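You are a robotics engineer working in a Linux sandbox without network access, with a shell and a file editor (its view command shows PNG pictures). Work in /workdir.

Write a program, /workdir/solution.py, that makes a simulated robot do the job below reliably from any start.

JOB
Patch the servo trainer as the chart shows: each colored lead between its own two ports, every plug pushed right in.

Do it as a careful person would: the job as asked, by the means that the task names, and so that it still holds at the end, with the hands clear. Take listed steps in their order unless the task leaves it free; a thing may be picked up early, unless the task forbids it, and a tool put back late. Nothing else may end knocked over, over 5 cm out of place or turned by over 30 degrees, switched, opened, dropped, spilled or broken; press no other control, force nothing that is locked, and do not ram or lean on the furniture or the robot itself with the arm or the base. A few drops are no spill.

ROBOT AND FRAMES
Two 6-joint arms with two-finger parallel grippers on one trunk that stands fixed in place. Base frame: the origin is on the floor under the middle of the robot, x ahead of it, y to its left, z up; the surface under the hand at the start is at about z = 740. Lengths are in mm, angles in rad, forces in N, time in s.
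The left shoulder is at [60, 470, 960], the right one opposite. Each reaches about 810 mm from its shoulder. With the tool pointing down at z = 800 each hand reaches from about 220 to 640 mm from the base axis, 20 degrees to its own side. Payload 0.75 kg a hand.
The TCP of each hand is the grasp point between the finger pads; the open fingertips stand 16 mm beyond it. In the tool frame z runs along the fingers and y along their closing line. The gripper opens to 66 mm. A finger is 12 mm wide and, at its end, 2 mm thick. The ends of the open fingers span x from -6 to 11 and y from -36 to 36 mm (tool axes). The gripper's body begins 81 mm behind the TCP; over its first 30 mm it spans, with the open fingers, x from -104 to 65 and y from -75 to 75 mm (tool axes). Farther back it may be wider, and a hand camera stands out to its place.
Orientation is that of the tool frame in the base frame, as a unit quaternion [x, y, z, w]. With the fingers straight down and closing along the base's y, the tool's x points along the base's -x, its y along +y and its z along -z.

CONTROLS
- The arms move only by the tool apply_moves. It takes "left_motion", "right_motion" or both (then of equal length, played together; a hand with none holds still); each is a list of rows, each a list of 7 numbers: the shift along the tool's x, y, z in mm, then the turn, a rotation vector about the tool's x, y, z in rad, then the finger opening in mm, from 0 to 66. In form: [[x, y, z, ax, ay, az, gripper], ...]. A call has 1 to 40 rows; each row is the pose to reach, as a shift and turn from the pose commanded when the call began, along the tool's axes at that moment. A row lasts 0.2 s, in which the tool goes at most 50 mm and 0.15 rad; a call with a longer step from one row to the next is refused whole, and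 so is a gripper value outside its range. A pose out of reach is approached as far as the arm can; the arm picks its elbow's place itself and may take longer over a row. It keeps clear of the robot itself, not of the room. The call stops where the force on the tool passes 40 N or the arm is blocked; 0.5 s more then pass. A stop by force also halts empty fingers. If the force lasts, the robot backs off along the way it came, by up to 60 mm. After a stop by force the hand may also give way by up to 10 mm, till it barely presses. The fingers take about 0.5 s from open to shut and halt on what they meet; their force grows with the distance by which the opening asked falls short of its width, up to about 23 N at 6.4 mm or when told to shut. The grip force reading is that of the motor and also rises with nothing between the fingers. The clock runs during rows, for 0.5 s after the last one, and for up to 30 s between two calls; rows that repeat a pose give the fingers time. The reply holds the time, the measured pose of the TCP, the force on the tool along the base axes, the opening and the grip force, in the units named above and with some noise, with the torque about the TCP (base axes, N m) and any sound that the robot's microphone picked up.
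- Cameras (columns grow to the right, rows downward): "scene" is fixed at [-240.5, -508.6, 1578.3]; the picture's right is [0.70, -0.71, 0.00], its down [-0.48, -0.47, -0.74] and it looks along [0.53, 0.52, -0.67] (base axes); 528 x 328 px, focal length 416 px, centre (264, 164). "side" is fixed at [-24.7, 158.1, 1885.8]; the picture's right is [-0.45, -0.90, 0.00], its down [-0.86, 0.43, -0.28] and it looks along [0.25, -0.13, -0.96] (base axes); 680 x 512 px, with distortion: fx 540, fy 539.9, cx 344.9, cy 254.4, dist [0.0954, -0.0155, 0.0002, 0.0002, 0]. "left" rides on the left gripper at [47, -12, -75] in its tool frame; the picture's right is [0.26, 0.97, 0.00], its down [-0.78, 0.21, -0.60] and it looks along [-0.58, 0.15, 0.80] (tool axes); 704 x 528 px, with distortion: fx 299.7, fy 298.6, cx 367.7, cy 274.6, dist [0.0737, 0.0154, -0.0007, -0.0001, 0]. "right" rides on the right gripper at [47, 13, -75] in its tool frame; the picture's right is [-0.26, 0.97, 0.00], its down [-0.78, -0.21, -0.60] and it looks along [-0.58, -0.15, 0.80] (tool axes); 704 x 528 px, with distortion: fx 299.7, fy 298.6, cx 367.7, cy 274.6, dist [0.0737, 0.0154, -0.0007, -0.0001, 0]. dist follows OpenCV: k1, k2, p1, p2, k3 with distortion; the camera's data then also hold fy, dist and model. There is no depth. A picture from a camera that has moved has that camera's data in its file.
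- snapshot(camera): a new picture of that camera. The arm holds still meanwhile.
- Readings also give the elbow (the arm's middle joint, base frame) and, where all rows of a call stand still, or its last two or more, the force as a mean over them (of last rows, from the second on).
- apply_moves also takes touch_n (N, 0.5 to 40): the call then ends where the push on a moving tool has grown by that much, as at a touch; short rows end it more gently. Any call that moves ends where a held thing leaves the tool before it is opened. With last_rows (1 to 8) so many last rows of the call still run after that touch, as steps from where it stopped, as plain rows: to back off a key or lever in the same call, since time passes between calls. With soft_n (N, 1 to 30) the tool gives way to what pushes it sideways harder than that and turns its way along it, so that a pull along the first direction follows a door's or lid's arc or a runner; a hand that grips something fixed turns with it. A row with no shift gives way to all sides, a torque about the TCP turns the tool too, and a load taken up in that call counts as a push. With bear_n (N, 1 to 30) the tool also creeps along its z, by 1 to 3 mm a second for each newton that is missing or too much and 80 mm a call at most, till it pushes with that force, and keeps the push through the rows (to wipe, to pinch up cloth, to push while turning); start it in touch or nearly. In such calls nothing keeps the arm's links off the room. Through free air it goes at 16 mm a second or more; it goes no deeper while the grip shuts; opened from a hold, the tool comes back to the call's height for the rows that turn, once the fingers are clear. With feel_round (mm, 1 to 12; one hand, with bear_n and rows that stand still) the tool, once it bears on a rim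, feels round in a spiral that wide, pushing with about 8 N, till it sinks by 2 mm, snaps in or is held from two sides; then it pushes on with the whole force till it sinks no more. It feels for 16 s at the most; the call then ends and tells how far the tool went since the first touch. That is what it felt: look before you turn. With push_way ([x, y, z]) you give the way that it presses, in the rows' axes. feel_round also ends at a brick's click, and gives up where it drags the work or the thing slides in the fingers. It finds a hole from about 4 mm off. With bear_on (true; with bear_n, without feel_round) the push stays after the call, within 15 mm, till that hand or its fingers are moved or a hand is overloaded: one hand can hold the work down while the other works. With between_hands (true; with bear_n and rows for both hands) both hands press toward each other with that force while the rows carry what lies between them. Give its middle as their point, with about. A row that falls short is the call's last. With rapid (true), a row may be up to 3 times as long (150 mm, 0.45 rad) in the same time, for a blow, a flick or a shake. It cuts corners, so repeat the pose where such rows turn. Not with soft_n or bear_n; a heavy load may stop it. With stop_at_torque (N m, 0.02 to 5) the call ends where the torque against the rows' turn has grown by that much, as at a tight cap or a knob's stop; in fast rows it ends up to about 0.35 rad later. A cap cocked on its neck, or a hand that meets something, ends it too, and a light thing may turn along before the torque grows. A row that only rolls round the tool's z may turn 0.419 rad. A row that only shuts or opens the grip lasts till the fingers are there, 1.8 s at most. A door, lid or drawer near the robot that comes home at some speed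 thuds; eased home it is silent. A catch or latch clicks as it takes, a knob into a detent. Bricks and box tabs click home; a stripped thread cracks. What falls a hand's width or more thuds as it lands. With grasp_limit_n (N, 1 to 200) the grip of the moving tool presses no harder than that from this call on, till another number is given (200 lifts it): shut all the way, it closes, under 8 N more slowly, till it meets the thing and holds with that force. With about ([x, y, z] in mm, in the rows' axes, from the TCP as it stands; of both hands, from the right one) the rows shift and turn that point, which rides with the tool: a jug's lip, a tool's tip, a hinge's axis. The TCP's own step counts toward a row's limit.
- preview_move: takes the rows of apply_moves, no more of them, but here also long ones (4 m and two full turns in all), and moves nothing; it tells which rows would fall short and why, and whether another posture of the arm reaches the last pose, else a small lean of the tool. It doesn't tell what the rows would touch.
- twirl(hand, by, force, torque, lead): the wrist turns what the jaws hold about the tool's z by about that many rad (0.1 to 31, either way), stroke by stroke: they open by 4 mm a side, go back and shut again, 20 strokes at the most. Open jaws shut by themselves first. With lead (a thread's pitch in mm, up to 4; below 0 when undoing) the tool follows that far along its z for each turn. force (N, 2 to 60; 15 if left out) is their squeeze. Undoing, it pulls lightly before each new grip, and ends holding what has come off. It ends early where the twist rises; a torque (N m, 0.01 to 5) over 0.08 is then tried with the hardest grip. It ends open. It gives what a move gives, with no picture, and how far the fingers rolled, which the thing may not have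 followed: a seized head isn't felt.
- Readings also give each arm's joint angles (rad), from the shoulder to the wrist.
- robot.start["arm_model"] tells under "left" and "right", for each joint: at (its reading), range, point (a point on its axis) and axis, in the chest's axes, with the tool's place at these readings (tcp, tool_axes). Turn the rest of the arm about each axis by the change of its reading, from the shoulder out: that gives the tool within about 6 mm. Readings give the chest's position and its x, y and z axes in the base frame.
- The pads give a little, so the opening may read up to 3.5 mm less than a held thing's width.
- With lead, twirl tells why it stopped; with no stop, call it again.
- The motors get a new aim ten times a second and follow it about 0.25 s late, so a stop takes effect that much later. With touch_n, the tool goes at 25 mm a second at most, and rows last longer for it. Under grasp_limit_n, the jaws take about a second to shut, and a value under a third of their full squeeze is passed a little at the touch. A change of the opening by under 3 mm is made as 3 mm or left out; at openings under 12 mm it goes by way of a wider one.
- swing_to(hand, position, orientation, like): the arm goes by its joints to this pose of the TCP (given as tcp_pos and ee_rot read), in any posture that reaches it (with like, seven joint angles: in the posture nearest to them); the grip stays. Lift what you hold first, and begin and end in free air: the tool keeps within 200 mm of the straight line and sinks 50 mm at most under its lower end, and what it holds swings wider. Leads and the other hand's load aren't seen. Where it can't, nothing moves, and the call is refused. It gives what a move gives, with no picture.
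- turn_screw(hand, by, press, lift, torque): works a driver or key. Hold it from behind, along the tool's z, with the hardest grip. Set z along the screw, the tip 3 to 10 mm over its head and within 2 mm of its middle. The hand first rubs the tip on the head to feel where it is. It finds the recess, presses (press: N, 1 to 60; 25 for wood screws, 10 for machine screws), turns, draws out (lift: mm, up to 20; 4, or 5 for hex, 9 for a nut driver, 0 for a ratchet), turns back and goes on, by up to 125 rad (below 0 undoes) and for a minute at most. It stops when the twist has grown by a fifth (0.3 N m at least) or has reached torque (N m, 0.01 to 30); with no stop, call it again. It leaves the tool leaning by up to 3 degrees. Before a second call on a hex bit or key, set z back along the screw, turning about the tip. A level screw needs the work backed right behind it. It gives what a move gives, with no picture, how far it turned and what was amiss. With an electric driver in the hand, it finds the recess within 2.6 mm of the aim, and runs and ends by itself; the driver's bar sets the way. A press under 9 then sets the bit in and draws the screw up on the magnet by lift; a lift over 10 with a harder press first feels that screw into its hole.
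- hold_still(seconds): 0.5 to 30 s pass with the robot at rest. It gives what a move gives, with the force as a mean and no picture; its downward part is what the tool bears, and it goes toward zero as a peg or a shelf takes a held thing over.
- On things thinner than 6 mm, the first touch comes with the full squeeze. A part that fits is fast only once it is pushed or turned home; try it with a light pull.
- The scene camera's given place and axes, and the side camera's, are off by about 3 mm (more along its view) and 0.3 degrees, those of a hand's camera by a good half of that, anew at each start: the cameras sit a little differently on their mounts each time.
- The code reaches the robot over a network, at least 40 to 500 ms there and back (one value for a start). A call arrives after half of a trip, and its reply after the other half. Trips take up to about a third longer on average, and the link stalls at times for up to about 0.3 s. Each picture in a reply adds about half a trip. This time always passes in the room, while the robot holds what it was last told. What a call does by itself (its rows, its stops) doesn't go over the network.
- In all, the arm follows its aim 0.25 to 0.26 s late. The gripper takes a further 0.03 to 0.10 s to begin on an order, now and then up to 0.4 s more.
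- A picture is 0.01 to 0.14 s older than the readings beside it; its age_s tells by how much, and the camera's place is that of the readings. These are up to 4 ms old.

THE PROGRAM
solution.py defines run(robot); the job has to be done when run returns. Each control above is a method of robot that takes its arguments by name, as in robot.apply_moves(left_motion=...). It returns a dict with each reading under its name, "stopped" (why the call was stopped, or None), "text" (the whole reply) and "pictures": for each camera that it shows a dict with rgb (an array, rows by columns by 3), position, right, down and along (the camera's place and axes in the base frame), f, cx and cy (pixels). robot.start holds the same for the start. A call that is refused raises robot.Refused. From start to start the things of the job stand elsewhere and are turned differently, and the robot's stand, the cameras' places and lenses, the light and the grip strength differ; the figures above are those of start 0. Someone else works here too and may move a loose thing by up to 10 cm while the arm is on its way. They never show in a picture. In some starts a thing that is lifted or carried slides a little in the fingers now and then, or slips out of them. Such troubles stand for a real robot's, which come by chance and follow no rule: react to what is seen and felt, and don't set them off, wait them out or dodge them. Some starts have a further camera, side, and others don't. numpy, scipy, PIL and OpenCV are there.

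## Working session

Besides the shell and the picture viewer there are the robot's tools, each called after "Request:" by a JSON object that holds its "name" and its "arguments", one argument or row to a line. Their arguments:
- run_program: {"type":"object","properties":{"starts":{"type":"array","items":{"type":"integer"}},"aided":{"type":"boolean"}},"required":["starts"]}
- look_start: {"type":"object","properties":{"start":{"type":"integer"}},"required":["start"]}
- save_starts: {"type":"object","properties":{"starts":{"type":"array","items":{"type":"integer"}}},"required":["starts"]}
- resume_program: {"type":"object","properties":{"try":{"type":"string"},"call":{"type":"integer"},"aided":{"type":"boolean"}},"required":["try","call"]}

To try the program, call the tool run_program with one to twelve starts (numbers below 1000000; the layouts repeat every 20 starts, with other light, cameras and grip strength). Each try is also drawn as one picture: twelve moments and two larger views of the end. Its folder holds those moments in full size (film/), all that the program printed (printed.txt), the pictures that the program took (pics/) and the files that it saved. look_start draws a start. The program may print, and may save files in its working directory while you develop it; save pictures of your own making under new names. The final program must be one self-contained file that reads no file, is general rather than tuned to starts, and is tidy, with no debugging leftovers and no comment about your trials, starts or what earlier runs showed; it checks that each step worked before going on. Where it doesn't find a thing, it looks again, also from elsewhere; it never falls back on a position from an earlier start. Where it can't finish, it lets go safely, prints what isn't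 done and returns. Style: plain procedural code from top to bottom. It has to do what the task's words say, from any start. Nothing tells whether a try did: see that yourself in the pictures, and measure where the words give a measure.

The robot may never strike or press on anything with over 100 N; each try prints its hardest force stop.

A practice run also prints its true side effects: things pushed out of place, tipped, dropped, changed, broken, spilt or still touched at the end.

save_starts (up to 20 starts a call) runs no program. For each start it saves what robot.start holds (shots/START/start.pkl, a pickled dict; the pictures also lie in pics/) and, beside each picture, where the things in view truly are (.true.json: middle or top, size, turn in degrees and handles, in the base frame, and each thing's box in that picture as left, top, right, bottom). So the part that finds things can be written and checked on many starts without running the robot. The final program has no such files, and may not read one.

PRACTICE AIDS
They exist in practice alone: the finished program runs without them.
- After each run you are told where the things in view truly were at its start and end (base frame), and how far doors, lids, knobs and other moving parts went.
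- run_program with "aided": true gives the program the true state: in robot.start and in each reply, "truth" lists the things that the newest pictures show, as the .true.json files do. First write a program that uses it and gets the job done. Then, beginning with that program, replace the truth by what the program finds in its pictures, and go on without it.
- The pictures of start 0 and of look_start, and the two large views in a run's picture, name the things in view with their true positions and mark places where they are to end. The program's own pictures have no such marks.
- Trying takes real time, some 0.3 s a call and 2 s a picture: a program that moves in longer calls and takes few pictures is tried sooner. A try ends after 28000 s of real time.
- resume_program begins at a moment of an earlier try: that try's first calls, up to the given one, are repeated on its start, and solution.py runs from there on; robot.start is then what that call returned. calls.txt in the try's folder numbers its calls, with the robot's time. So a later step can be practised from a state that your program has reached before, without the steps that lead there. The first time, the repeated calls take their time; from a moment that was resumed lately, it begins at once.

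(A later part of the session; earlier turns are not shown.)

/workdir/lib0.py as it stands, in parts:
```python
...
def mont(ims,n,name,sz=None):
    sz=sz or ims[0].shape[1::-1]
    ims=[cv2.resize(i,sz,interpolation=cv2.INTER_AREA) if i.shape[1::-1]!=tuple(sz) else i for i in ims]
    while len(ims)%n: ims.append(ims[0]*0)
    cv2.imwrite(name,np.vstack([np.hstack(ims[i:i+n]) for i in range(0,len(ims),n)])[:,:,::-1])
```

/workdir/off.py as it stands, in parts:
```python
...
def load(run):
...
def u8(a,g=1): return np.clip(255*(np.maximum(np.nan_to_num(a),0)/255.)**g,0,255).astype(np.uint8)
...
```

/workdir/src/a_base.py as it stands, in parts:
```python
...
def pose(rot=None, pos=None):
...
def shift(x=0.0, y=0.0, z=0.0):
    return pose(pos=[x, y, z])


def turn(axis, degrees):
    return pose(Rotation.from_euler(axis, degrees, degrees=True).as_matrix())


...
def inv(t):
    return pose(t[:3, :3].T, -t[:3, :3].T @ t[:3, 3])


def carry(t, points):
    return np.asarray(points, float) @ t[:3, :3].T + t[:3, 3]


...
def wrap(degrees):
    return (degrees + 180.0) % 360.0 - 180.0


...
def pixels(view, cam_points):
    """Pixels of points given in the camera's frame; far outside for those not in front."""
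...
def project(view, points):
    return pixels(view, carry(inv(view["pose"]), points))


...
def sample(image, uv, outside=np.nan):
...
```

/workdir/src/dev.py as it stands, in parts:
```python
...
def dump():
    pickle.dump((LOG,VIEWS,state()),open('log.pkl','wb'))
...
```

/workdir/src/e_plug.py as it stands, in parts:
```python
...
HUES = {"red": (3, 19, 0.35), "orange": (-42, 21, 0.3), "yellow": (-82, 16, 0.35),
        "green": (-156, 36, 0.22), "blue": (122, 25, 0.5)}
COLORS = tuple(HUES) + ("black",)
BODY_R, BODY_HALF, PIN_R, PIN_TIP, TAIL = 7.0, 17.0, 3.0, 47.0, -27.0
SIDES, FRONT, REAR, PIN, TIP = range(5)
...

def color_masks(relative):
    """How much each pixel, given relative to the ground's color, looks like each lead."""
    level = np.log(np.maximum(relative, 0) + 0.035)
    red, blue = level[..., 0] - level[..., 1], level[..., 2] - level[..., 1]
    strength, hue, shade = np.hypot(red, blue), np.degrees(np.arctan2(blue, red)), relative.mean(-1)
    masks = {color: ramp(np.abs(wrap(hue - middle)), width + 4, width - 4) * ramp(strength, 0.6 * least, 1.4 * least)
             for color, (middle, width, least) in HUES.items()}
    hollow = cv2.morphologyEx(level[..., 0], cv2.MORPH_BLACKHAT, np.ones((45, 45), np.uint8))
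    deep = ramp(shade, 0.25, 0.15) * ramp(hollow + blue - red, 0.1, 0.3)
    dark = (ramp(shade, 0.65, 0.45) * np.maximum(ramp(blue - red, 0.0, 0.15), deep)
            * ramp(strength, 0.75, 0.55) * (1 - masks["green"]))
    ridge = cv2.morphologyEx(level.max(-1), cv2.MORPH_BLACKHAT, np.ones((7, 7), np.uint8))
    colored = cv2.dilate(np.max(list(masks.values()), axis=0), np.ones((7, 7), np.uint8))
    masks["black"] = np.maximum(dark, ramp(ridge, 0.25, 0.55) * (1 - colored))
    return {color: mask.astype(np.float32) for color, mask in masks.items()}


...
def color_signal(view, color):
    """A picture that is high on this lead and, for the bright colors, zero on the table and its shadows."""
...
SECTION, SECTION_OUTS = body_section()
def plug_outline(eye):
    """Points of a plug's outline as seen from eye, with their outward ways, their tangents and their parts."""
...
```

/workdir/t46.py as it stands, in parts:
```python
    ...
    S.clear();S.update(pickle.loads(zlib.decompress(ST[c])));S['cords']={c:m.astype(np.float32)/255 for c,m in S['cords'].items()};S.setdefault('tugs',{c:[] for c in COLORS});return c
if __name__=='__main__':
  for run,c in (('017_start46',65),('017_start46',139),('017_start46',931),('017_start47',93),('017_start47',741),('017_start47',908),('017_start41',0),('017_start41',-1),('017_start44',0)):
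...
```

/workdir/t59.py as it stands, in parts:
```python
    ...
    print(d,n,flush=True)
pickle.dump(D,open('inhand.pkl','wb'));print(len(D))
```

```bash
cd /workdir; cat > ih.py <<'E'
exec(open('off.py').read())
D=pickle.load(open('inhand.pkl','rb'))
def mk(d):
    rgb=d['rgb'].astype(np.float32);v={k:d[k] for k in ('f','c','dist','pose','hand','opening')}
    v.update(rgb=rgb,gray=cv2.GaussianBlur(rgb.mean(2),(0,0),.7),clear=d['clear'].astype(np.float32))
    v['relative']=cv2.GaussianBlur(rgb,(0,0),.6)/d['table'];v['masks']=color_masks(v['relative']);v['signals']={d['color']:color_signal(v,d['color'])}
    return v
def pitch_of(h): return wrap(np.degrees(np.arctan2(-h[2,0],h[0,0]))+180)
def tile(d,v,poses,txt='',Z=2):
    c=project(v,carry(d['first'],[0,0,0])).round().astype(int);R=72;W=48
    y0=max(c[1]-R+5,0);x0=max(c[0]-W,0);crop=v['rgb'][y0:y0+2*R,x0:x0+2*W]
    im=cv2.resize(u8(crop*1.3,.6),None,fx=Z,fy=Z,interpolation=cv2.INTER_CUBIC)
    for P,col in zip(poses,((255,0,255),(0,255,0))):
        if P is None: continue
        roll=turn('x',45*(v['opening']>14.1));P=P@roll
        pts=plug_outline((inv(P)@v['pose'])[:3,3])[0]
        for u in (project(v,carry(P,pts))-[x0,y0]+.5)*Z: cv2.circle(im,tuple(u.astype(int)),0,col,-1)
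        u=(project(v,carry(P,[46,0,0]))-[x0,y0]+.5)*Z;cv2.drawMarker(im,tuple(u.astype(int)),col,cv2.MARKER_CROSS,7)
    cv2.putText(im,txt,(2,12),0,.42,(0,255,255),1);return im
E
cat > t60.py <<'E'
exec(open('ih.py').read())
ks=list(range(1,len(D),11))[:32];ims=[]
for k in ks:
    d=D[k];v=mk(d);ims.append(tile(d,v,[d['after']],f"{k} {d['run']} {'ok' if d['ok'] else 'NO'} {pitch_of(d['after'])-pitch_of(d['first']):.0f}"))
mont(ims,8,'v/a.png',(192,288))
E
python3 t60.py
```

```text
Traceback (most recent call last):
  File "/workdir/t60.py", line 4, in <module>
    d=D[k];v=mk(d);ims.append(tile(d,v,[d['after']],f"{k} {d['run']} {'ok' if d['ok'] else 'NO'} {pitch_of(d['after'])-pitch_of(d['first']):.0f}"))
                                                                                                  ~~~~~~~~^^^^^^^^^^^^
  File "<string>", line 8, in pitch_of
TypeError: 'NoneType' object is not subscriptable
```

View /workdir/v/a.png

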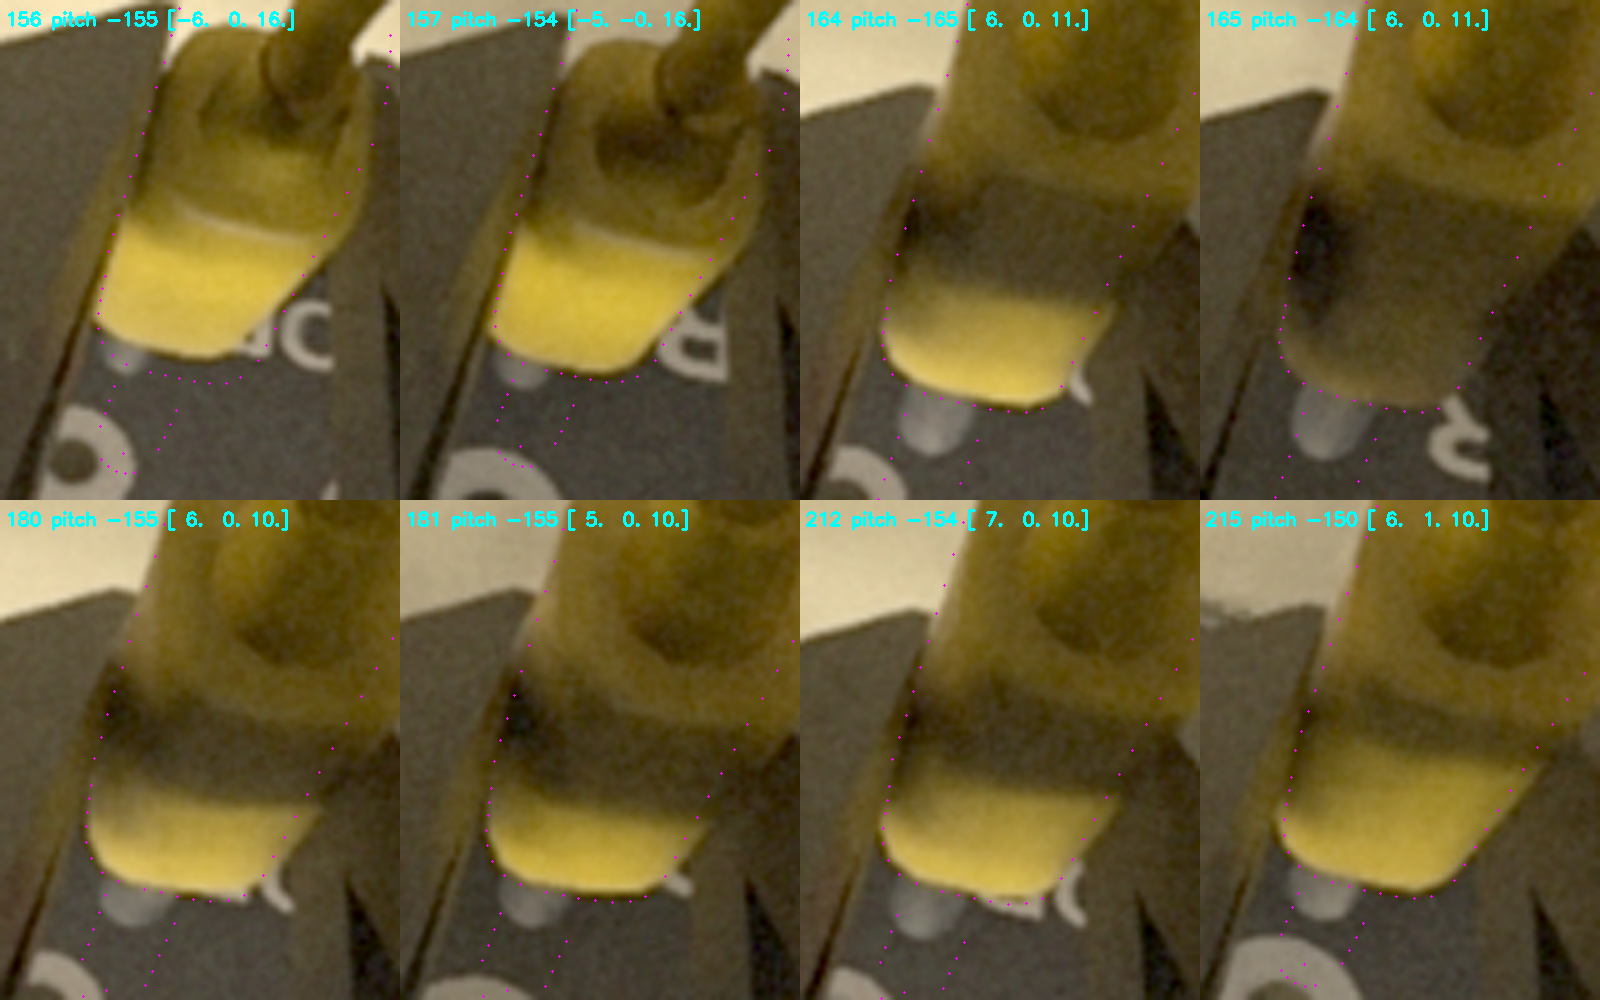

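```bash
cd /workdir; cat > t61.py <<'E'
exec(open('ih.py').read())
def edge_field(view,blur=1.0,floor=0.025):
    level=np.log(cv2.GaussianBlur(view["rgb"],(0,0),blur)+10)
    down,right=np.gradient(level,axis=(0,1))
    power=(right**2+down**2).mean(2)+floor**2
    return np.dstack([(right**2-down**2).mean(2)/power,(2*right*down).mean(2)/power])
PINCH=shift(2,0,12)
def scan(view,held,roll,W=(0.5,1,1,0.7,2.5),tau=.3,blur=1.0,floor=.025):
    field=edge_field(view,blur,floor);cam=view['pose']
    moves=np.array(list(itertools.product(np.arange(-12,12.1,.75),(-.5,0,.5),(-2,-1,0,1,2))))
    best=[]
    for pitch in np.arange(-50,40.1,1.5):
        plug=PINCH@turn('y',pitch)@inv(PINCH)@held;rolled=plug@turn('x',roll)
        points,_,ways,parts=plug_outline((inv(rolled)@cam)[:3,3])
        at=carry(inv(cam)@rolled,points);rot=(inv(cam)@plug)[:3,:3]
        t=pixels(view,carry(inv(cam)@rolled,points+.1*ways))-pixels(view,at);a=2*np.arctan2(t[:,0],-t[:,1])
        uv=pixels(view,at+(moves@rot.T)[:,None])
        e=((sample(field,uv,0.)*np.c_[np.cos(a),np.sin(a)]).sum(-1)-tau)*sample(view['clear'],uv,0.)
        sc=e@np.array(W)[parts.astype(int)]-np.abs(moves)@[.35,1,.7]-abs(pitch)*.05
        m=sc.argmax();best.append((sc[m],pitch,moves[m],plug@pose(pos=moves[m])))
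    return best
if __name__=='__main__' and sys.argv[1]=='all':
    R=[]
    for k,d in enumerate(D):
        v=mk(d);t=time.time();b=max(scan(v,d['first'],45*(v['opening']>14.1)),key=lambda x:x[0])
        tip=lambda P:carry(P,[47,0,0])
        dt=None if d['after'] is None else carry(inv(d['after']),tip(b[3]))-[47,0,0]
        R.append((b,dt))
        if dt is None or np.hypot(*dt[1:])>2.5 or not d['ok']: print(k,d['run'],d['k'],d['color'],d['opening'],'ok' if d['ok'] else 'NO',round(b[0],1),b[1],b[2],dt,flush=True)
    pickle.dump(R,open('r61.pkl','wb'));print(time.time()-t)
E
time python3 t61.py all
```

```text
1 019_46 9 green 13.1 ok 14.0 -3.5 [ 2.2 -0.5  0. ] None
15 019_46 44 blue 12.7 ok 12.8 -5.0 [ 1.5 -0.5  0. ] [ 0.6 -1.   2.8]
16 019_46 49 yellow 13.1 ok 10.9 2.5 [-2.2 -0.5  0. ] [-0.8 -0.6 -2.6]
17 019_46 50 yellow 13.1 ok 19.5 1.0 [-1.5  0.   0. ] None
22 019_46 98 black 14.7 NO 0.6 1.0 [-0.8 -0.5  2. ] [ -7.2  -1.  -20.9]
23 019_46 101 black 14.6 NO 10.6 -2.0 [ 0.8 -0.5  1. ] [ 0.7 -0.5  2.8]
24 019_46 102 black 14.6 NO 7.2 -9.5 [0.8 0.5 0. ] [-3.9  0.1  2.7]
25 019_46 156 black 12.7 NO 7.8 16.0 [-2.2  0.   1. ] [ -9.8   0.8 -17.2]
26 019_46 157 black 12.7 NO 4.9 17.5 [ 3.  -0.5  1. ] [-16.    0.7 -27. ]
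27 019_46 202 black 12.7 NO 12.0 13.0 [-0.8 -0.5  0. ] [ -2.9  -0.2 -13.8]
28 019_46 203 black 12.7 NO 7.8 -11.0 [-1.5 -0.5  0. ] [-2.6 -0.9  6.8]
36 020_60 36 green 12.7 ok 18.7 -0.5 [3.8 0.  0. ] None
40 020_60 44 orange 12.7 ok 17.0 -2.0 [3. 0. 1.] None
47 020_60 62 yellow 12.7 NO 4.5 32.5 [ 0.  -0.5  1. ] [-87.3   0.5 -26. ]
48 020_60 65 yellow 14.3 NO 6.8 16.0 [4.5 0.5 2. ] [  1.8   0.3 -13.3]
49 020_60 66 yellow 14.3 NO 6.6 16.0 [4.5 0.5 2. ] [  0.2   1.1 -22.5]
57 020_60 107 black 12.7 ok 16.6 -0.5 [0.8 0.  0. ] None
59 020_61 28 green 13.2 ok 15.4 -2.0 [0.8 0.  0. ] None
63 020_61 36 orange 13.0 ok 17.1 -2.0 [0. 0. 0.] None
75 020_61 70 black 13.5 ok 10.6 -2.0 [ 0.8 -0.5 -1. ] None
78 020_61 104 yellow 14.6 NO 18.6 7.0 [0. 0. 2.] [-2.8 -0.2 -3.5]
79 020_61 105 yellow 14.6 NO 18.9 7.0 [1.5 0.  1. ] [-1.7 -0.2 -5.3]
82 020_61 156 yellow 13.0 NO 9.2 14.5 [ 6.  -0.5  2. ] [  4.5  -0.5 -13.5]
83 020_61 157 yellow 13.0 NO 11.2 14.5 [ 6.  -0.5  2. ] [  5.7  -0.3 -11.4]
84 020_61 164 yellow 13.0 NO 17.0 8.5 [1.5 0.5 2. ] [ -2.3   0.3 -11.2]
85 020_61 165 yellow 13.0 NO 16.1 8.5 [0.8 0.5 2. ] [ -2.5  -0.  -10.5]
86 020_61 172 yellow 13.0 NO 18.1 8.5 [1.5 0.  2. ] [ -0.5  -0.1 -14.8]
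87 020_61 173 yellow 13.0 NO 15.7 8.5 [1.5 0.  2. ] [ -0.2  -0.4 -14.3]
88 020_61 180 yellow 13.2 NO 16.3 13.0 [-0.8  0.   2. ] [-2.1  0.1 -7.6]
89 020_61 181 yellow 13.2 NO 16.7 13.0 [-0.8  0.   2. ] [-2.4  0.2 -7.5]
90 020_61 188 yellow 13.2 NO 9.3 16.0 [-3.8  0.   0. ] [ -6.1   0.  -11.3]
91 020_61 189 yellow 13.2 NO 9.1 5.5 [-0.8  0.5  2. ] [ -3.2   0.  -16.5]
92 020_61 196 yellow 13.2 NO 9.8 -33.5 [0.8 0.  0. ] [1.6 0.2 6.4]
93 020_61 197 yellow 13.2 NO 8.9 17.5 [2.2 0.  0. ] [ -4.1  -0.1 -30.8]
94 020_61 204 yellow 13.2 NO 16.4 11.5 [0.  0.5 2. ] [-1.8  0.3 -7.5]
95 020_61 205 yellow 13.2 NO 16.3 11.5 [0.  0.5 2. ] [-1.7  0.2 -7.8]
96 020_61 212 yellow 13.0 NO 20.2 13.0 [-0.8  0.   1. ] [-1.2  0.2 -7.6]
97 020_61 213 yellow 13.0 NO 21.3 13.0 [-0.8  0.   1. ] [-2.3 -0.1 -4.7]
98 020_61 214 yellow 13.0 NO 20.9 14.5 [-0.8  0.   1. ] [-1.9 -0.1 -5.4]
99 020_61 215 yellow 13.0 NO 21.3 14.5 [-0.8  0.   1. ] [-1.6 -0.2 -6. ]
100 020_61 216 yellow 13.0 NO 17.8 17.5 [-1.5  0.   1. ] [-2.5 -0.1 -7.1]
101 020_61 217 yellow 13.0 NO 18.9 16.0 [0.8 0.5 0. ] [-0.5  0.4 -3.2]
103 020_62 28 orange 13.0 ok 16.5 -0.5 [2.2 0.  0. ] None
107 020_62 38 green 13.0 ok 15.0 -0.5 [3.  0.5 0. ] None
125 020_62 85 black 13.0 ok 9.0 -2.0 [1.5 0.  0. ] None
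127 020_65 27 orange 13.0 ok 20.5 -0.5 [0.8 0.  0. ] None
139 020_65 57 red 13.0 ok 18.0 1.0 [-0.8  0.  -1. ] [ 0.1  0.3 -2.5]
145 020_65 73 yellow 13.0 ok 22.2 -0.5 [ 0.8  0.  -1. ] None
147 020_65 77 black 13.0 ok 12.4 -5.0 [ 0.8  0.  -2. ] None
149 020_65 83 black 13.0 ok 16.7 1.0 [ 0.8  0.  -1. ] None
151 020_66 35 green 13.2 ok 15.3 -0.5 [ 0.  -0.5  0. ] None
155 020_66 43 orange 12.8 ok 17.0 1.0 [-0.8  0.5  0. ] None
171 020_66 82 yellow 12.8 ok 12.8 -5.0 [-1.5  0.5 -2. ] [-0.7  0.7  3.1]
175 020_67 42 green 12.8 ok 21.3 -0.5 [-0.8  0.   0. ] None
177 020_67 46 orange 12.8 ok 18.8 1.0 [-2.2  0.   1. ] None
185 020_67 66 blue 12.8 ok 16.8 -0.5 [-0.8  0.  -1. ] None
189 020_67 74 black 13.1 ok 11.4 1.0 [0. 0. 0.] None
190 020_67 80 green 14.1 NO 4.6 5.5 [1.5 0.  0. ] [ -3.3  -0.1 -19.5]
195 020_67 98 yellow 14.4 NO 8.6 -38.0 [0.8 0.  0. ] [-17.2  -0.8  28.1]
196 020_67 99 yellow 14.4 NO 7.2 10.0 [-1.5  0.5  2. ] [-13.5   0.5  -9.3]
198 020_67 109 yellow 13.4 ok 14.6 4.0 [-3.  0.  0.] [-0.9  0.4 -2.9]
202 020_69 28 green 12.9 ok 17.1 1.0 [0.  0.5 0. ] None
208 020_69 41 orange 12.9 ok 13.2 1.0 [ 0.  0. -1.] None
212 020_69 51 yellow 12.9 ok 22.2 -0.5 [1.5 0.  0. ] None
218 020_69 69 yellow 12.9 ok 22.8 -0.5 [-0.8  0.   0. ] [ 0.9  0.4 -2.5]
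219 020_69 74 red 13.1 NO 17.3 5.5 [2.2 0.5 0. ] [ -0.9   0.4 -29.5]
220 020_69 77 red 13.3 NO 13.2 7.0 [4.5 0.5 2. ] [  0.6   0.2 -20.3]
221 020_69 78 red 13.3 NO 11.4 1.0 [6.  0.5 0. ] [  3.6  -0.  -17.8]
224 020_69 96 black 14.5 NO 6.5 -44.0 [ 3.  -0.5  1. ] [-31.5  -0.2  34.7]
225 020_69 97 black 14.5 NO 7.4 -3.5 [ 6.   0.5 -1. ] [-11.7   0.8   5.2]
229 020_69 115 black 13.3 ok 8.9 -3.5 [0. 0. 0.] None
230 020_72 34 orange 13.3 ok 8.8 5.5 [ 0.  -0.5  1. ] [ 0.1 -0.5 -4.7]
231 020_72 35 orange 13.3 ok 11.7 7.0 [-1.5 -0.5  2. ] None
248 020_72 78 black 13.0 NO 7.3 4.0 [ 0.8 -0.5  1. ] [ 0.5 -0.4  9. ]
249 020_72 79 black 13.0 NO 10.9 7.0 [ 1.5 -0.5  1. ] [ 1.5 -0.5  7.1]
250 020_72 80 black 13.0 NO 17.4 -6.5 [ 0.  -0.5  2. ] [-1.  -0.5 -0. ]
251 020_72 81 black 13.0 NO 11.2 -11.0 [ 0.  -0.5  2. ] [-0.7 -0.5  2.5]
259 020_74 28 orange 13.0 ok 18.4 -0.5 [0.8 0.  1. ] None
263 020_74 36 green 12.7 ok 15.4 -0.5 [ 0.  -0.5 -1. ] None
268 020_74 49 red 13.2 ok 8.3 4.0 [2.2 0.  0. ] [ 1.1  0.  -4. ]
280 020_74 138 yellow 12.7 NO 0.7 40.0 [0. 0. 1.] [-39.2  -0.2 -39.9]
281 020_74 139 yellow 12.7 NO 1.5 40.0 [0.  0.5 1. ] [-39.2   0.3 -39.9]
282 020_74 150 yellow 13.2 ok 5.7 5.5 [ 0.8 -0.5 -2. ] [ 0.3 -0.5 -7.3]
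285 020_75 28 orange 12.9 ok 23.7 1.0 [0. 0. 0.] None
287 020_75 32 green 13.2 ok 15.2 -0.5 [ 0.   0.5 -1. ] None
299 020_75 66 blue 13.2 ok 10.7 -6.5 [ 0.8  0.  -1. ] [ 0.6 -0.4  2.9]
307 020_75 100 yellow 14.4 ok 5.8 -8.0 [ 9.  -0.5 -2. ] [ 8.4 -1.   4.8]
309 020_76 35 orange 13.1 ok 19.6 -0.5 [-0.8  0.5 -1. ] None
321 020_76 88 yellow 13.0 ok 21.7 -0.5 [-1.5  0.  -1. ] None
325 020_76 98 black 13.1 ok 15.7 10.0 [-2.2  0.   2. ] None
326 020_76 105 black 12.7 NO 4.4 22.0 [-8.2 -0.5 -2. ] [ -7.   -0.2 -16.8]
327 020_76 106 black 12.7 NO 2.1 28.0 [ 1.5 -0.5  0. ] [ -0.    0.3 -23.1]
331 020_76 150 green 13.1 ok 11.4 -5.0 [ 0.8  0.  -1. ] None
332 020_76 155 green 13.7 NO 17.2 -11.0 [-1.5  0.5  0. ] [-2.6  0.4  2.3]
333 020_76 156 green 13.7 NO 13.7 -11.0 [-2.2  0.  -1. ] [-3.6 -0.1  1.7]
336 020_76 184 black 14.3 NO 8.9 -3.5 [ 0.8  0.5 -1. ] [1.3 0.1 6.9]
337 020_76 185 black 14.3 NO 8.3 -2.0 [ 0.8  0.5 -1. ] [1.1 0.1 5.3]
338 020_76 186 black 13.7 NO 7.7 -2.0 [-2.2  0.5  0. ] [0.7 0.  3.8]
339 020_76 187 black 13.7 NO 10.9 -6.5 [-2.2  0.5  0. ] [ 0.1 -0.4  6.3]
0.21819353103637695
real	1m29.374s
user	1m28.617s
sys	0m0.286s
```

```bash
cd /workdir; cat > t62.py <<'E'
sys_argv=__import__('sys').argv;ks=eval(sys_argv[1]);sys_argv[1]=''
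exec(open('t61.py').read())
R=pickle.load(open('r61.pkl','rb'));ims=[]
for k in ks:
    d=D[k];v=mk(d);b=R[k][0];ims.append(tile(d,v,[d['after'],b[3]],f"{k} {d['run']} {'ok' if d['ok'] else 'NO'} s{b[0]:.0f} p{b[1]:.0f}",Z=2.75))
mont(ims,6,'v/a.png',(264,396))
E
python3 t62.py '[22,23,25,27,47,48,78,82,84,90,92,190,195,196,219,220,224,225]'
```

```text
(no output)
```

View /workdir/v/a.png

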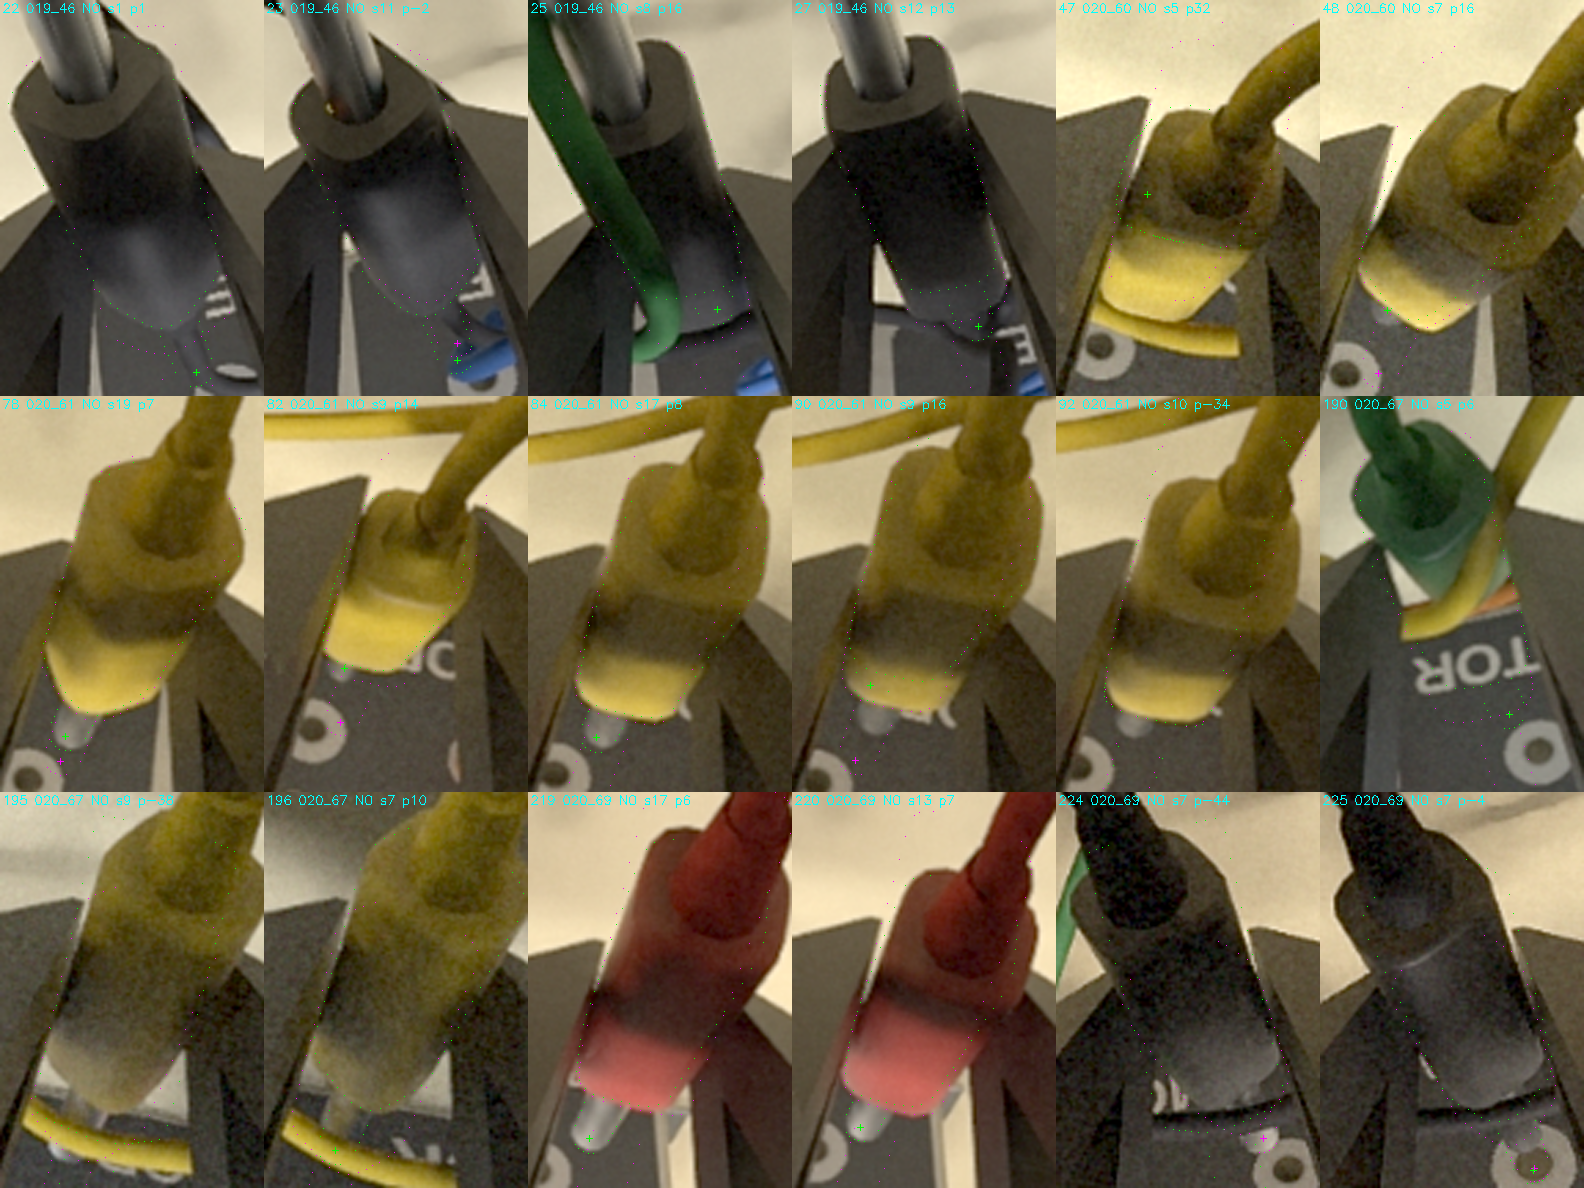

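```bash
cd /workdir; cat > t63.py <<'E'
exec(open('ih.py').read())
P=dict(W=(0.5,1,1,0.7,2.5),tau=.3,blur=1.0,floor=.025,col=0.7,pp=.1,pm=(.35,1,.5),crease=0.5)
def edge_field(view):
    down,right=np.gradient(np.log(cv2.GaussianBlur(view["rgb"],(0,0),P['blur'])+10),axis=(0,1))
    power=(right**2+down**2).mean(2)+P['floor']**2
    return np.dstack([(right**2-down**2).mean(2)/power,(2*right*down).mean(2)/power])
PINCH=shift(2,0,12)
def scan(view,color,held,pitches,moves,roll,field):
    cam=view['pose'];moves=np.array(list(itertools.product(*moves)));best=[]
    for pitch in pitches:
        plug=PINCH@turn('y',pitch)@inv(PINCH)@held;rolled=plug@turn('x',roll);eye=(inv(rolled)@cam)[:3,3]
        points,outs,ways,parts=plug_outline(eye);w=np.array(P['W'])[parts.astype(int)];cw=(parts<PIN)*P['col']*w*(color!='black')
        if P['crease']:
            k=np.flatnonzero((SECTION_OUTS*(eye-SECTION)).sum(1)>0)[::3]
            points=np.r_[points,SECTION[k]*.965-[16.6,0,0]];ways=np.r_[ways,SECTION_OUTS[k][:,[0,2,1]]*[0,-1,1]];outs=np.r_[outs,SECTION_OUTS[k]];w=np.r_[w,np.full(len(k),P['crease'])];cw=np.r_[cw,np.zeros(len(k))]
        seen=inv(cam)@rolled;at=carry(seen,points);here=pixels(view,at)
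        t=pixels(view,carry(seen,points+.1*ways))-here;n=t[:,::-1]*[-1,1]/np.linalg.norm(t,axis=1)[:,None]
        n*=np.sign(((pixels(view,carry(seen,points+.1*outs))-here)*n).sum(1))[:,None]
        uv=pixels(view,at+(moves@(inv(cam)@plug)[:3,:3].T)[:,None])
        e=(sample(field,uv,0.)*np.c_[n[:,0]**2-n[:,1]**2,2*n[:,0]*n[:,1]]).sum(-1)-P['tau']
        m=view['masks'][color];c=sample(m,uv-3*n,0.)-sample(m,uv+3*n,0.)-.3
        sc=((e*w+c*cw)*sample(view['clear'],uv,0.)).sum(1)-np.abs(moves)@P['pm']-abs(pitch)*P['pp']
        m=sc.argmax();best.append((sc[m],pitch,moves[m],plug@pose(pos=moves[m])))
    return max(best,key=lambda x:x[0])
def locate(v,color,held):
    f=edge_field(v);roll=45*(v['opening']>14.1)
    b=scan(v,color,held,np.arange(-30,40.1,1.5),(np.arange(-9,9.1,1),(-.5,0,.5),np.arange(-3,4.1,1)),roll,f)
    x,y,z=b[2];r=np.arange(-1,1.01,.33)
    return scan(v,color,held,b[1]+np.arange(-2,2.1,.5),(x+r,y+r[2:5],z+r),roll,f)
if sys.argv[1]=='all':
    R={};P.update(eval(sys.argv[3]))
    for k,d in list(enumerate(D))[int(sys.argv[2])::2]:
        v=mk(d);b=locate(v,d['color'],d['first'])
        dt=None if d['after'] is None else carry(inv(d['after']),carry(b[3],[47,0,0]))-[47,0,0]
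        R[k]=(b,dt)
    pickle.dump(R,open(f'r63_{sys.argv[2]}.pkl','wb'))
E
cat > t64.py <<'E'
exec(open('ih.py').read())
R={**pickle.load(open('r63_0.pkl','rb')),**pickle.load(open('r63_1.pkl','rb'))}
ok=[k for k in R if D[k]['ok'] and R[k][1] is not None];dt=np.array([R[k][1] for k in ok]);np.set_printoptions(precision=2)
print('ok mean',dt.mean(0),'sd',dt.std(0),'n',len(ok))
for c in COLORS: print(c,np.percentile([R[k][0][0] for k in R if D[k]['ok'] and D[k]['color']==c],[0,5,25,50,100]),np.array([R[k][1] for k in ok if D[k]['color']==c]).mean(0))
print('pair tip diff new',np.array([carry(inv(R[k-1][0][3]),carry(R[k][0][3],[47,0,0]))-[47,0,0] for k in R if D[k]['ok'] and D[k]['m']==1]).std(0))
print('pair tip diff old',np.array([carry(inv(D[k-1]['after']),carry(D[k]['after'],[47,0,0]))-[47,0,0] for k in ok if D[k]['m']==1]).std(0))
np.set_printoptions(precision=1)
for k in sorted(R):
    d=D[k];b,dt=R[k]
    if (dt is not None and np.hypot(*dt[1:])>3) or (not d['ok'] and len(sys.argv)>1): print(k,d['run'],d['k'],d['color'],d['opening'],'ok' if d['ok'] else 'NO',round(b[0],1),b[1],b[2],dt)
E
time (python3 t63.py all 0 '{}' & python3 t63.py all 1 '{}'; wait); python3 t64.py 1
```

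```text
ok mean [ 0.38 -0.02 -0.57] sd [0.89 0.33 0.97] n 252
red [14.74 20.1  22.68 26.02 34.36] [ 0.71  0.17 -0.93]
orange [16.82 22.92 25.28 28.67 41.02] [ 0.16  0.02 -0.73]
yellow [ 4.37 14.02 24.11 29.14 40.53] [-0.07  0.02 -0.43]
green [12.66 16.61 21.03 24.22 36.52] [ 0.68  0.01 -0.81]
blue [17.76 19.25 23.59 26.01 32.5 ] [ 0.74 -0.16 -0.4 ]
black [ 5.36  9.04 11.75 14.85 27.75] [-0.08 -0.2  -0.12]
pair tip diff new [0.97 0.29 0.92]
pair tip diff old [0.34 0.18 0.82]
22 019_46 98 black 14.7 NO 0.9 -4.5 [ 1.3 -0.5  0.7] [ -4.2  -1.  -19.4]
23 019_46 101 black 14.6 NO 11.8 -2.5 [ 1.  -0.5  0.7] [ 1.  -0.5  2.9]
24 019_46 102 black 14.6 NO 7.5 3.5 [-0.  -0.5 -0. ] [-5.9 -0.8 -8.7]
25 019_46 156 black 12.7 NO 8.3 14.5 [-0.7 -0.  -0. ] [ -8.3   0.8 -17.9]
26 019_46 157 black 12.7 NO 4.4 17.5 [ 0.7 -0.   1.7] [-17.4   1.1 -25. ]
27 019_46 202 black 12.7 NO 15.1 12.5 [-0.3 -0.8 -0.3] [ -2.5  -0.6 -13.9]
28 019_46 203 black 12.7 NO 10.0 -0.5 [ 1.3 -0.8 -0.3] [ 1.  -0.9 -2.5]
47 020_60 62 yellow 12.7 NO 9.6 12.0 [4.  0.5 5. ] [-98.1  -0.5  -6.3]
48 020_60 65 yellow 14.3 NO 15.1 17.0 [-3.   0.8  5. ] [-4.6  0.6 -8.9]
49 020_60 66 yellow 14.3 NO 12.2 16.5 [-3.   0.5  4.3] [ -5.4   0.9 -17.2]
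78 020_61 104 yellow 14.6 NO 26.1 7.5 [-1.  -0.   2.7] [-3.7 -0.2 -3.1]
79 020_61 105 yellow 14.6 NO 25.6 8.0 [-1.  -0.   2.7] [-4.  -0.2 -4. ]
82 020_61 156 yellow 13.0 NO 17.8 15.0 [ 3.  -0.5  3.3] [  1.8  -0.5 -12. ]
83 020_61 157 yellow 13.0 NO 19.8 15.0 [ 3.  -0.5  3.3] [  3.   -0.3 -10. ]
84 020_61 164 yellow 13.0 NO 28.1 10.5 [-2.3 -0.   4. ] [-5.7 -0.2 -9.5]
85 020_61 165 yellow 13.0 NO 25.3 9.5 [0.  0.2 2.7] [ -3.2  -0.4 -10.3]
86 020_61 172 yellow 13.0 NO 31.7 8.5 [-1.  -0.   3.3] [ -2.4  -0.1 -12.6]
87 020_61 173 yellow 13.0 NO 25.8 9.0 [-0.7 -0.   3. ] [ -2.   -0.4 -12.9]
88 020_61 180 yellow 13.2 NO 27.6 14.0 [-2.7 -0.   3. ] [-3.9  0.  -6.9]
89 020_61 181 yellow 13.2 NO 26.9 13.5 [-2.  -0.   2.7] [-3.5  0.1 -7. ]
90 020_61 188 yellow 13.2 NO 14.3 12.5 [-5.3 -0.5  4. ] [-6.1 -0.6 -4.9]
91 020_61 189 yellow 13.2 NO 18.4 7.5 [-3.  -0.   3.7] [ -5.1  -0.5 -15.3]
92 020_61 196 yellow 13.2 NO 20.8 8.5 [-0.   0.3  3.7] [ -1.    0.4 -20.4]
93 020_61 197 yellow 13.2 NO 7.8 13.0 [-1.3  0.3  3.7] [ -3.1   0.3 -23. ]
94 020_61 204 yellow 13.2 NO 27.5 13.0 [-3.  -0.   3.7] [-4.5 -0.2 -6.2]
95 020_61 205 yellow 13.2 NO 26.6 13.0 [-3.  -0.   3.7] [-4.4 -0.3 -6.5]
96 020_61 212 yellow 13.0 NO 31.4 12.5 [-0.7 -0.   1. ] [-1.   0.2 -7.3]
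97 020_61 213 yellow 13.0 NO 31.1 13.0 [-1.3 -0.   1.7] [-2.8 -0.1 -4. ]
98 020_61 214 yellow 13.0 NO 31.5 15.0 [-1.  -0.   1.3] [-2.2 -0.1 -5.4]
99 020_61 215 yellow 13.0 NO 30.9 15.0 [-2.  -0.   1.7] [-2.8 -0.2 -5.5]
100 020_61 216 yellow 13.0 NO 28.5 16.5 [-1.3 -0.   1. ] [-2.2 -0.1 -6.4]
101 020_61 217 yellow 13.0 NO 28.9 16.5 [-1.3 -0.   1. ] [-2.5 -0.1 -2.4]
190 020_67 80 green 14.1 NO 5.4 5.0 [ 0.3 -0.   0.3] [ -4.1  -0.1 -18.3]
195 020_67 98 yellow 14.4 NO 12.1 10.0 [-3.   0.5  3. ] [-12.8   0.5  -6.9]
196 020_67 99 yellow 14.4 NO 12.9 10.5 [-3.7  0.5  3.3] [-15.4   0.5  -7.8]
198 020_67 109 yellow 13.4 ok 24.6 4.0 [-2.7 -0.2 -0.3] [-0.6  0.2 -3.2]
219 020_69 74 red 13.1 NO 25.7 7.0 [-3.7 -0.   3.3] [ -4.6  -0.1 -24.3]
220 020_69 77 red 13.3 NO 25.7 8.5 [0.  0.5 5. ] [ -2.7   0.2 -16.9]
221 020_69 78 red 13.3 NO 18.3 3.0 [3.  0.5 2.3] [  0.9  -0.  -16.3]
224 020_69 96 black 14.5 NO 5.9 7.0 [ 0.3 -0.5 -1.3] [-13.5  -0.2  -0.5]
225 020_69 97 black 14.5 NO 7.6 -3.0 [ 4.3  0.8 -0. ] [-13.5   1.1   5.6]
230 020_72 34 orange 13.3 ok 16.8 6.0 [ 1.3 -0.5  1. ] [ 1.4 -0.5 -5.3]
248 020_72 78 black 13.0 NO 8.9 15.0 [-2. -0. -0.] [-1.3  0.1 -0.4]
249 020_72 79 black 13.0 NO 13.6 7.0 [ 1.  -0.5  1.3] [ 1.  -0.5  7.4]
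250 020_72 80 black 13.0 NO 19.7 -7.5 [ 0.3 -0.5  1.7] [-0.8 -0.5  0.4]
251 020_72 81 black 13.0 NO 12.5 -12.0 [ 1.  -0.8  1. ] [ 0.2 -0.9  2.3]
280 020_74 138 yellow 12.7 NO 1.0 34.0 [-0.  -0.   2.3] [-33.5  -0.2 -37.3]
281 020_74 139 yellow 12.7 NO 0.5 38.0 [1.7 0.8 1. ] [-37.1   0.6 -40.8]
282 020_74 150 yellow 13.2 ok 10.3 5.5 [-0.  -0.5 -1.7] [-0.5 -0.5 -6.9]
326 020_76 105 black 12.7 NO 2.8 28.5 [-0.  -0.5  1. ] [ -0.9  -0.1 -22.1]
327 020_76 106 black 12.7 NO 1.4 28.5 [ 1.  -0.5  0.3] [ -0.5   0.3 -23. ]
332 020_76 155 green 13.7 NO 24.3 -10.0 [-1.7  0.5  0.7] [-2.8  0.3  2. ]
333 020_76 156 green 13.7 NO 17.3 -8.5 [-1.   0.5  1. ] [-2.4  0.4  1.3]
336 020_76 184 black 14.3 NO 8.1 -4.5 [ 1.   0.5 -2. ] [1.6 0.1 6.9]
337 020_76 185 black 14.3 NO 10.9 -1.5 [ 0.   0.8 -0.3] [0.3 0.4 5.4]
338 020_76 186 black 13.7 NO 9.9 -2.5 [-2.   0.5 -0. ] [0.9 0.  4.3]
339 020_76 187 black 13.7 NO 13.3 -6.0 [-3.3  0.8  1.3] [-1.1 -0.   7.1]
real	0m43.293s
user	1m25.284s
sys	0m0.335s
```

```bash
cd /workdir; cat > t65.py <<'E'
import sys;sys.argv=['','']
exec(open('t63.py').read())
R={**pickle.load(open('r63_0.pkl','rb')),**pickle.load(open('r63_1.pkl','rb'))}
for k in (48,78,195,196,224,225,307,336,337,338,339,332,198,282):
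    d=D[k];v=mk(d);f=edge_field(v)
    print(k,d['opening'],[(r,round(float(b[0]),1),float(b[1])) for r in (0,15,30,45,60,75) for b in [scan(v,d['color'],d['first'],np.arange(-30,40.1,1.5),(np.arange(-9,9.1,1),(-.5,0,.5),np.arange(-3,6.1,1)),r,f)]])
out=[]
for k,d in enumerate(D):
    v=mk(d);Pl=R[k][0][3];eye=(inv(Pl)@v['pose'])[:3,3]
    x0=BODY_HALF+3-(eye[0]-BODY_HALF)*(BODY_R-PIN_R)/np.hypot(*eye[1:])*1.0
    xs=np.arange(x0,46,1.)
    if len(xs)<4: out.append((0,1,k,'short'));continue
    uv=project(v,carry(Pl,[[[x,y,PIN_R*(1 if eye[2]>0 else -1)] for y in (-1.5,0,1.5)] for x in xs]))
    m=max((ndimage.uniform_filter1d(sample(v['masks'][c],uv,0.).mean(1),3).max(),c) for c in HUES)
    g=sample(v['gray'],uv,0.).mean(1)
    out.append((round(float(m[0]),2),round(float(g.min()/g.max()),2),k,m[1],d['color'],d['ok'],round(float(g.min()/d['table'].mean()),2)))
print(*sorted(out,key=lambda o:-o[0])[:22],sep='\n');print()
print(*sorted(out,key=lambda o:o[1])[:22],sep='\n');print([o[2] for o in out if o[3]=='short'])
E
python3 t65.py
```

```text
48 14.3 [(0, 14.7, 16.5), (15, 25.1, 16.5), (30, 22.3, 16.5), (45, 14.2, 16.5), (60, 7.8, 16.5), (75, 8.3, 16.5)]
78 14.6 [(0, 22.8, 9.0), (15, 21.0, 9.0), (30, 19.6, 9.0), (45, 24.7, 7.5), (60, 30.2, 7.5), (75, 29.9, 9.0)]
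195 14.4 [(0, 5.3, 10.5), (15, 11.0, 16.5), (30, 14.6, 15.0), (45, 11.4, 10.5), (60, 4.0, 15.0), (75, 1.7, 16.5)]
196 14.4 [(0, 8.5, 15.0), (15, 12.4, 15.0), (30, 16.4, 13.5), (45, 12.7, 13.5), (60, 6.7, 19.5), (75, 7.2, 19.5)]
224 14.5 [(0, 6.6, 13.5), (15, 5.5, 16.5), (30, 3.0, 15.0), (45, 5.1, 7.5), (60, 9.7, 13.5), (75, 11.0, 12.0)]
225 14.5 [(0, 10.7, -3.0), (15, 4.2, -1.5), (30, 4.0, -1.5), (45, 5.9, -3.0), (60, 8.3, 13.5), (75, 10.6, -3.0)]
307 14.4 [(0, 2.2, -3.0), (15, 4.5, -4.5), (30, 3.6, -3.0), (45, 3.5, -4.5), (60, 0.4, -4.5), (75, 0.1, 7.5)]
336 14.3 [(0, 11.9, -3.0), (15, 9.8, 13.5), (30, 6.8, 13.5), (45, 8.0, -4.5), (60, 9.4, -1.5), (75, 12.8, -1.5)]
337 14.3 [(0, 12.1, -1.5), (15, 11.3, -1.5), (30, 8.4, -1.5), (45, 9.7, -1.5), (60, 10.5, 0.0), (75, 13.2, 0.0)]
338 13.7 [(0, 9.7, -4.5), (15, 5.7, 12.0), (30, 3.9, 16.5), (45, 4.8, 16.5), (60, 4.8, 16.5), (75, 9.0, -4.5)]
339 13.7 [(0, 12.0, -6.0), (15, 8.4, 10.5), (30, 5.4, -6.0), (45, 5.7, -6.0), (60, 7.0, 0.0), (75, 12.4, -6.0)]
332 13.7 [(0, 23.8, -10.5), (15, 20.3, -10.5), (30, 13.0, -9.0), (45, 14.7, -7.5), (60, 17.4, -7.5), (75, 22.0, -9.0)]
198 13.4 [(0, 24.2, 4.5), (15, 17.4, 4.5), (30, 17.4, -3.0), (45, 15.0, 4.5), (60, 21.3, 4.5), (75, 25.0, 4.5)]
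282 13.2 [(0, 9.2, 6.0), (15, 7.2, 6.0), (30, 5.9, 6.0), (45, 6.0, 4.5), (60, 7.0, 4.5), (75, 8.8, 4.5)]
(1.0, 0.18, 24, 'blue', 'black', False, 0.06)
(1.0, 0.22, 29, 'blue', 'black', True, 0.09)
(1.0, 0.64, 30, 'blue', 'black', True, 0.24)
(1.0, 0.47, 47, 'yellow', 'yellow', False, 0.26)
(1.0, 0.31, 194, 'yellow', 'green', True, 0.15)
(1.0, 0.22, 195, 'yellow', 'yellow', False, 0.14)
(1.0, 0.22, 196, 'yellow', 'yellow', False, 0.14)
(1.0, 0.18, 228, 'green', 'black', True, 0.1)
(1.0, 0.55, 229, 'green', 'black', True, 0.19)
(1.0, 0.2, 306, 'yellow', 'yellow', True, 0.08)
(1.0, 0.21, 307, 'yellow', 'yellow', True, 0.09)
(1.0, 0.45, 337, 'orange', 'black', False, 0.23)
(0.99, 0.46, 193, 'yellow', 'green', True, 0.28)
(0.84, 0.23, 49, 'yellow', 'yellow', False, 0.12)
(0.81, 0.4, 79, 'yellow', 'yellow', False, 0.16)
(0.78, 0.46, 23, 'blue', 'black', False, 0.13)
(0.56, 0.29, 48, 'yellow', 'yellow', False, 0.16)
(0.46, 0.34, 89, 'yellow', 'yellow', False, 0.12)
(0.26, 0.38, 95, 'yellow', 'yellow', False, 0.12)
(0.25, 0.55, 82, 'yellow', 'yellow', False, 0.18)
(0.24, 0.38, 100, 'yellow', 'yellow', False, 0.16)
(0.23, 0.39, 78, 'yellow', 'yellow', False, 0.17)

(0.0, 0.07, 224, 'yellow', 'black', False, 0.02)
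(0.0, 0.09, 25, 'yellow', 'black', False, 0.02)
(0.18, 0.1, 326, 'orange', 'black', False, 0.05)
(0.17, 0.17, 327, 'yellow', 'black', False, 0.05)
(1.0, 0.18, 24, 'blue', 'black', False, 0.06)
(1.0, 0.18, 228, 'green', 'black', True, 0.1)
(1.0, 0.2, 306, 'yellow', 'yellow', True, 0.08)
(1.0, 0.21, 307, 'yellow', 'yellow', True, 0.09)
(1.0, 0.22, 29, 'blue', 'black', True, 0.09)
(1.0, 0.22, 195, 'yellow', 'yellow', False, 0.14)
(1.0, 0.22, 196, 'yellow', 'yellow', False, 0.14)
(0.0, 0.23, 26, 'yellow', 'black', False, 0.01)
(0.84, 0.23, 49, 'yellow', 'yellow', False, 0.12)
(0.0, 0.23, 197, 'yellow', 'yellow', True, 0.13)
(0.0, 0.24, 226, 'green', 'black', True, 0.11)
(0.0, 0.24, 252, 'yellow', 'black', True, 0.16)
(0.0, 0.26, 146, 'yellow', 'black', True, 0.11)
(0.0, 0.27, 250, 'yellow', 'black', False, 0.16)
(0.04, 0.28, 171, 'yellow', 'yellow', True, 0.09)
(0.0, 0.28, 332, 'yellow', 'green', False, 0.16)
(0.56, 0.29, 48, 'yellow', 'yellow', False, 0.16)
(0.0, 0.29, 274, 'yellow', 'black', True, 0.14)
[280, 281]
```

```bash
cd /workdir; cat > t66.py <<'E'
exec(open('ih.py').read())
R={**pickle.load(open('r63_0.pkl','rb')),**pickle.load(open('r63_1.pkl','rb'))};ims=[]
for k in eval(sys.argv[1]):
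    d=D[k];v=mk(d);b=R[k][0];d['first']=b[3]@shift(14);ims.append(tile(d,v,[None,b[3]],f"{k} {d['run']} {'ok' if d['ok'] else 'NO'} s{b[0]:.0f} p{b[1]:.0f}",Z=2.75))
mont(ims,6,'v/a.png',(264,396))
E
python3 t66.py '[29,30,193,194,228,229,306,307,337,339,326,327,197,226,252,248,250,332]'
```

```text
(no output)
```

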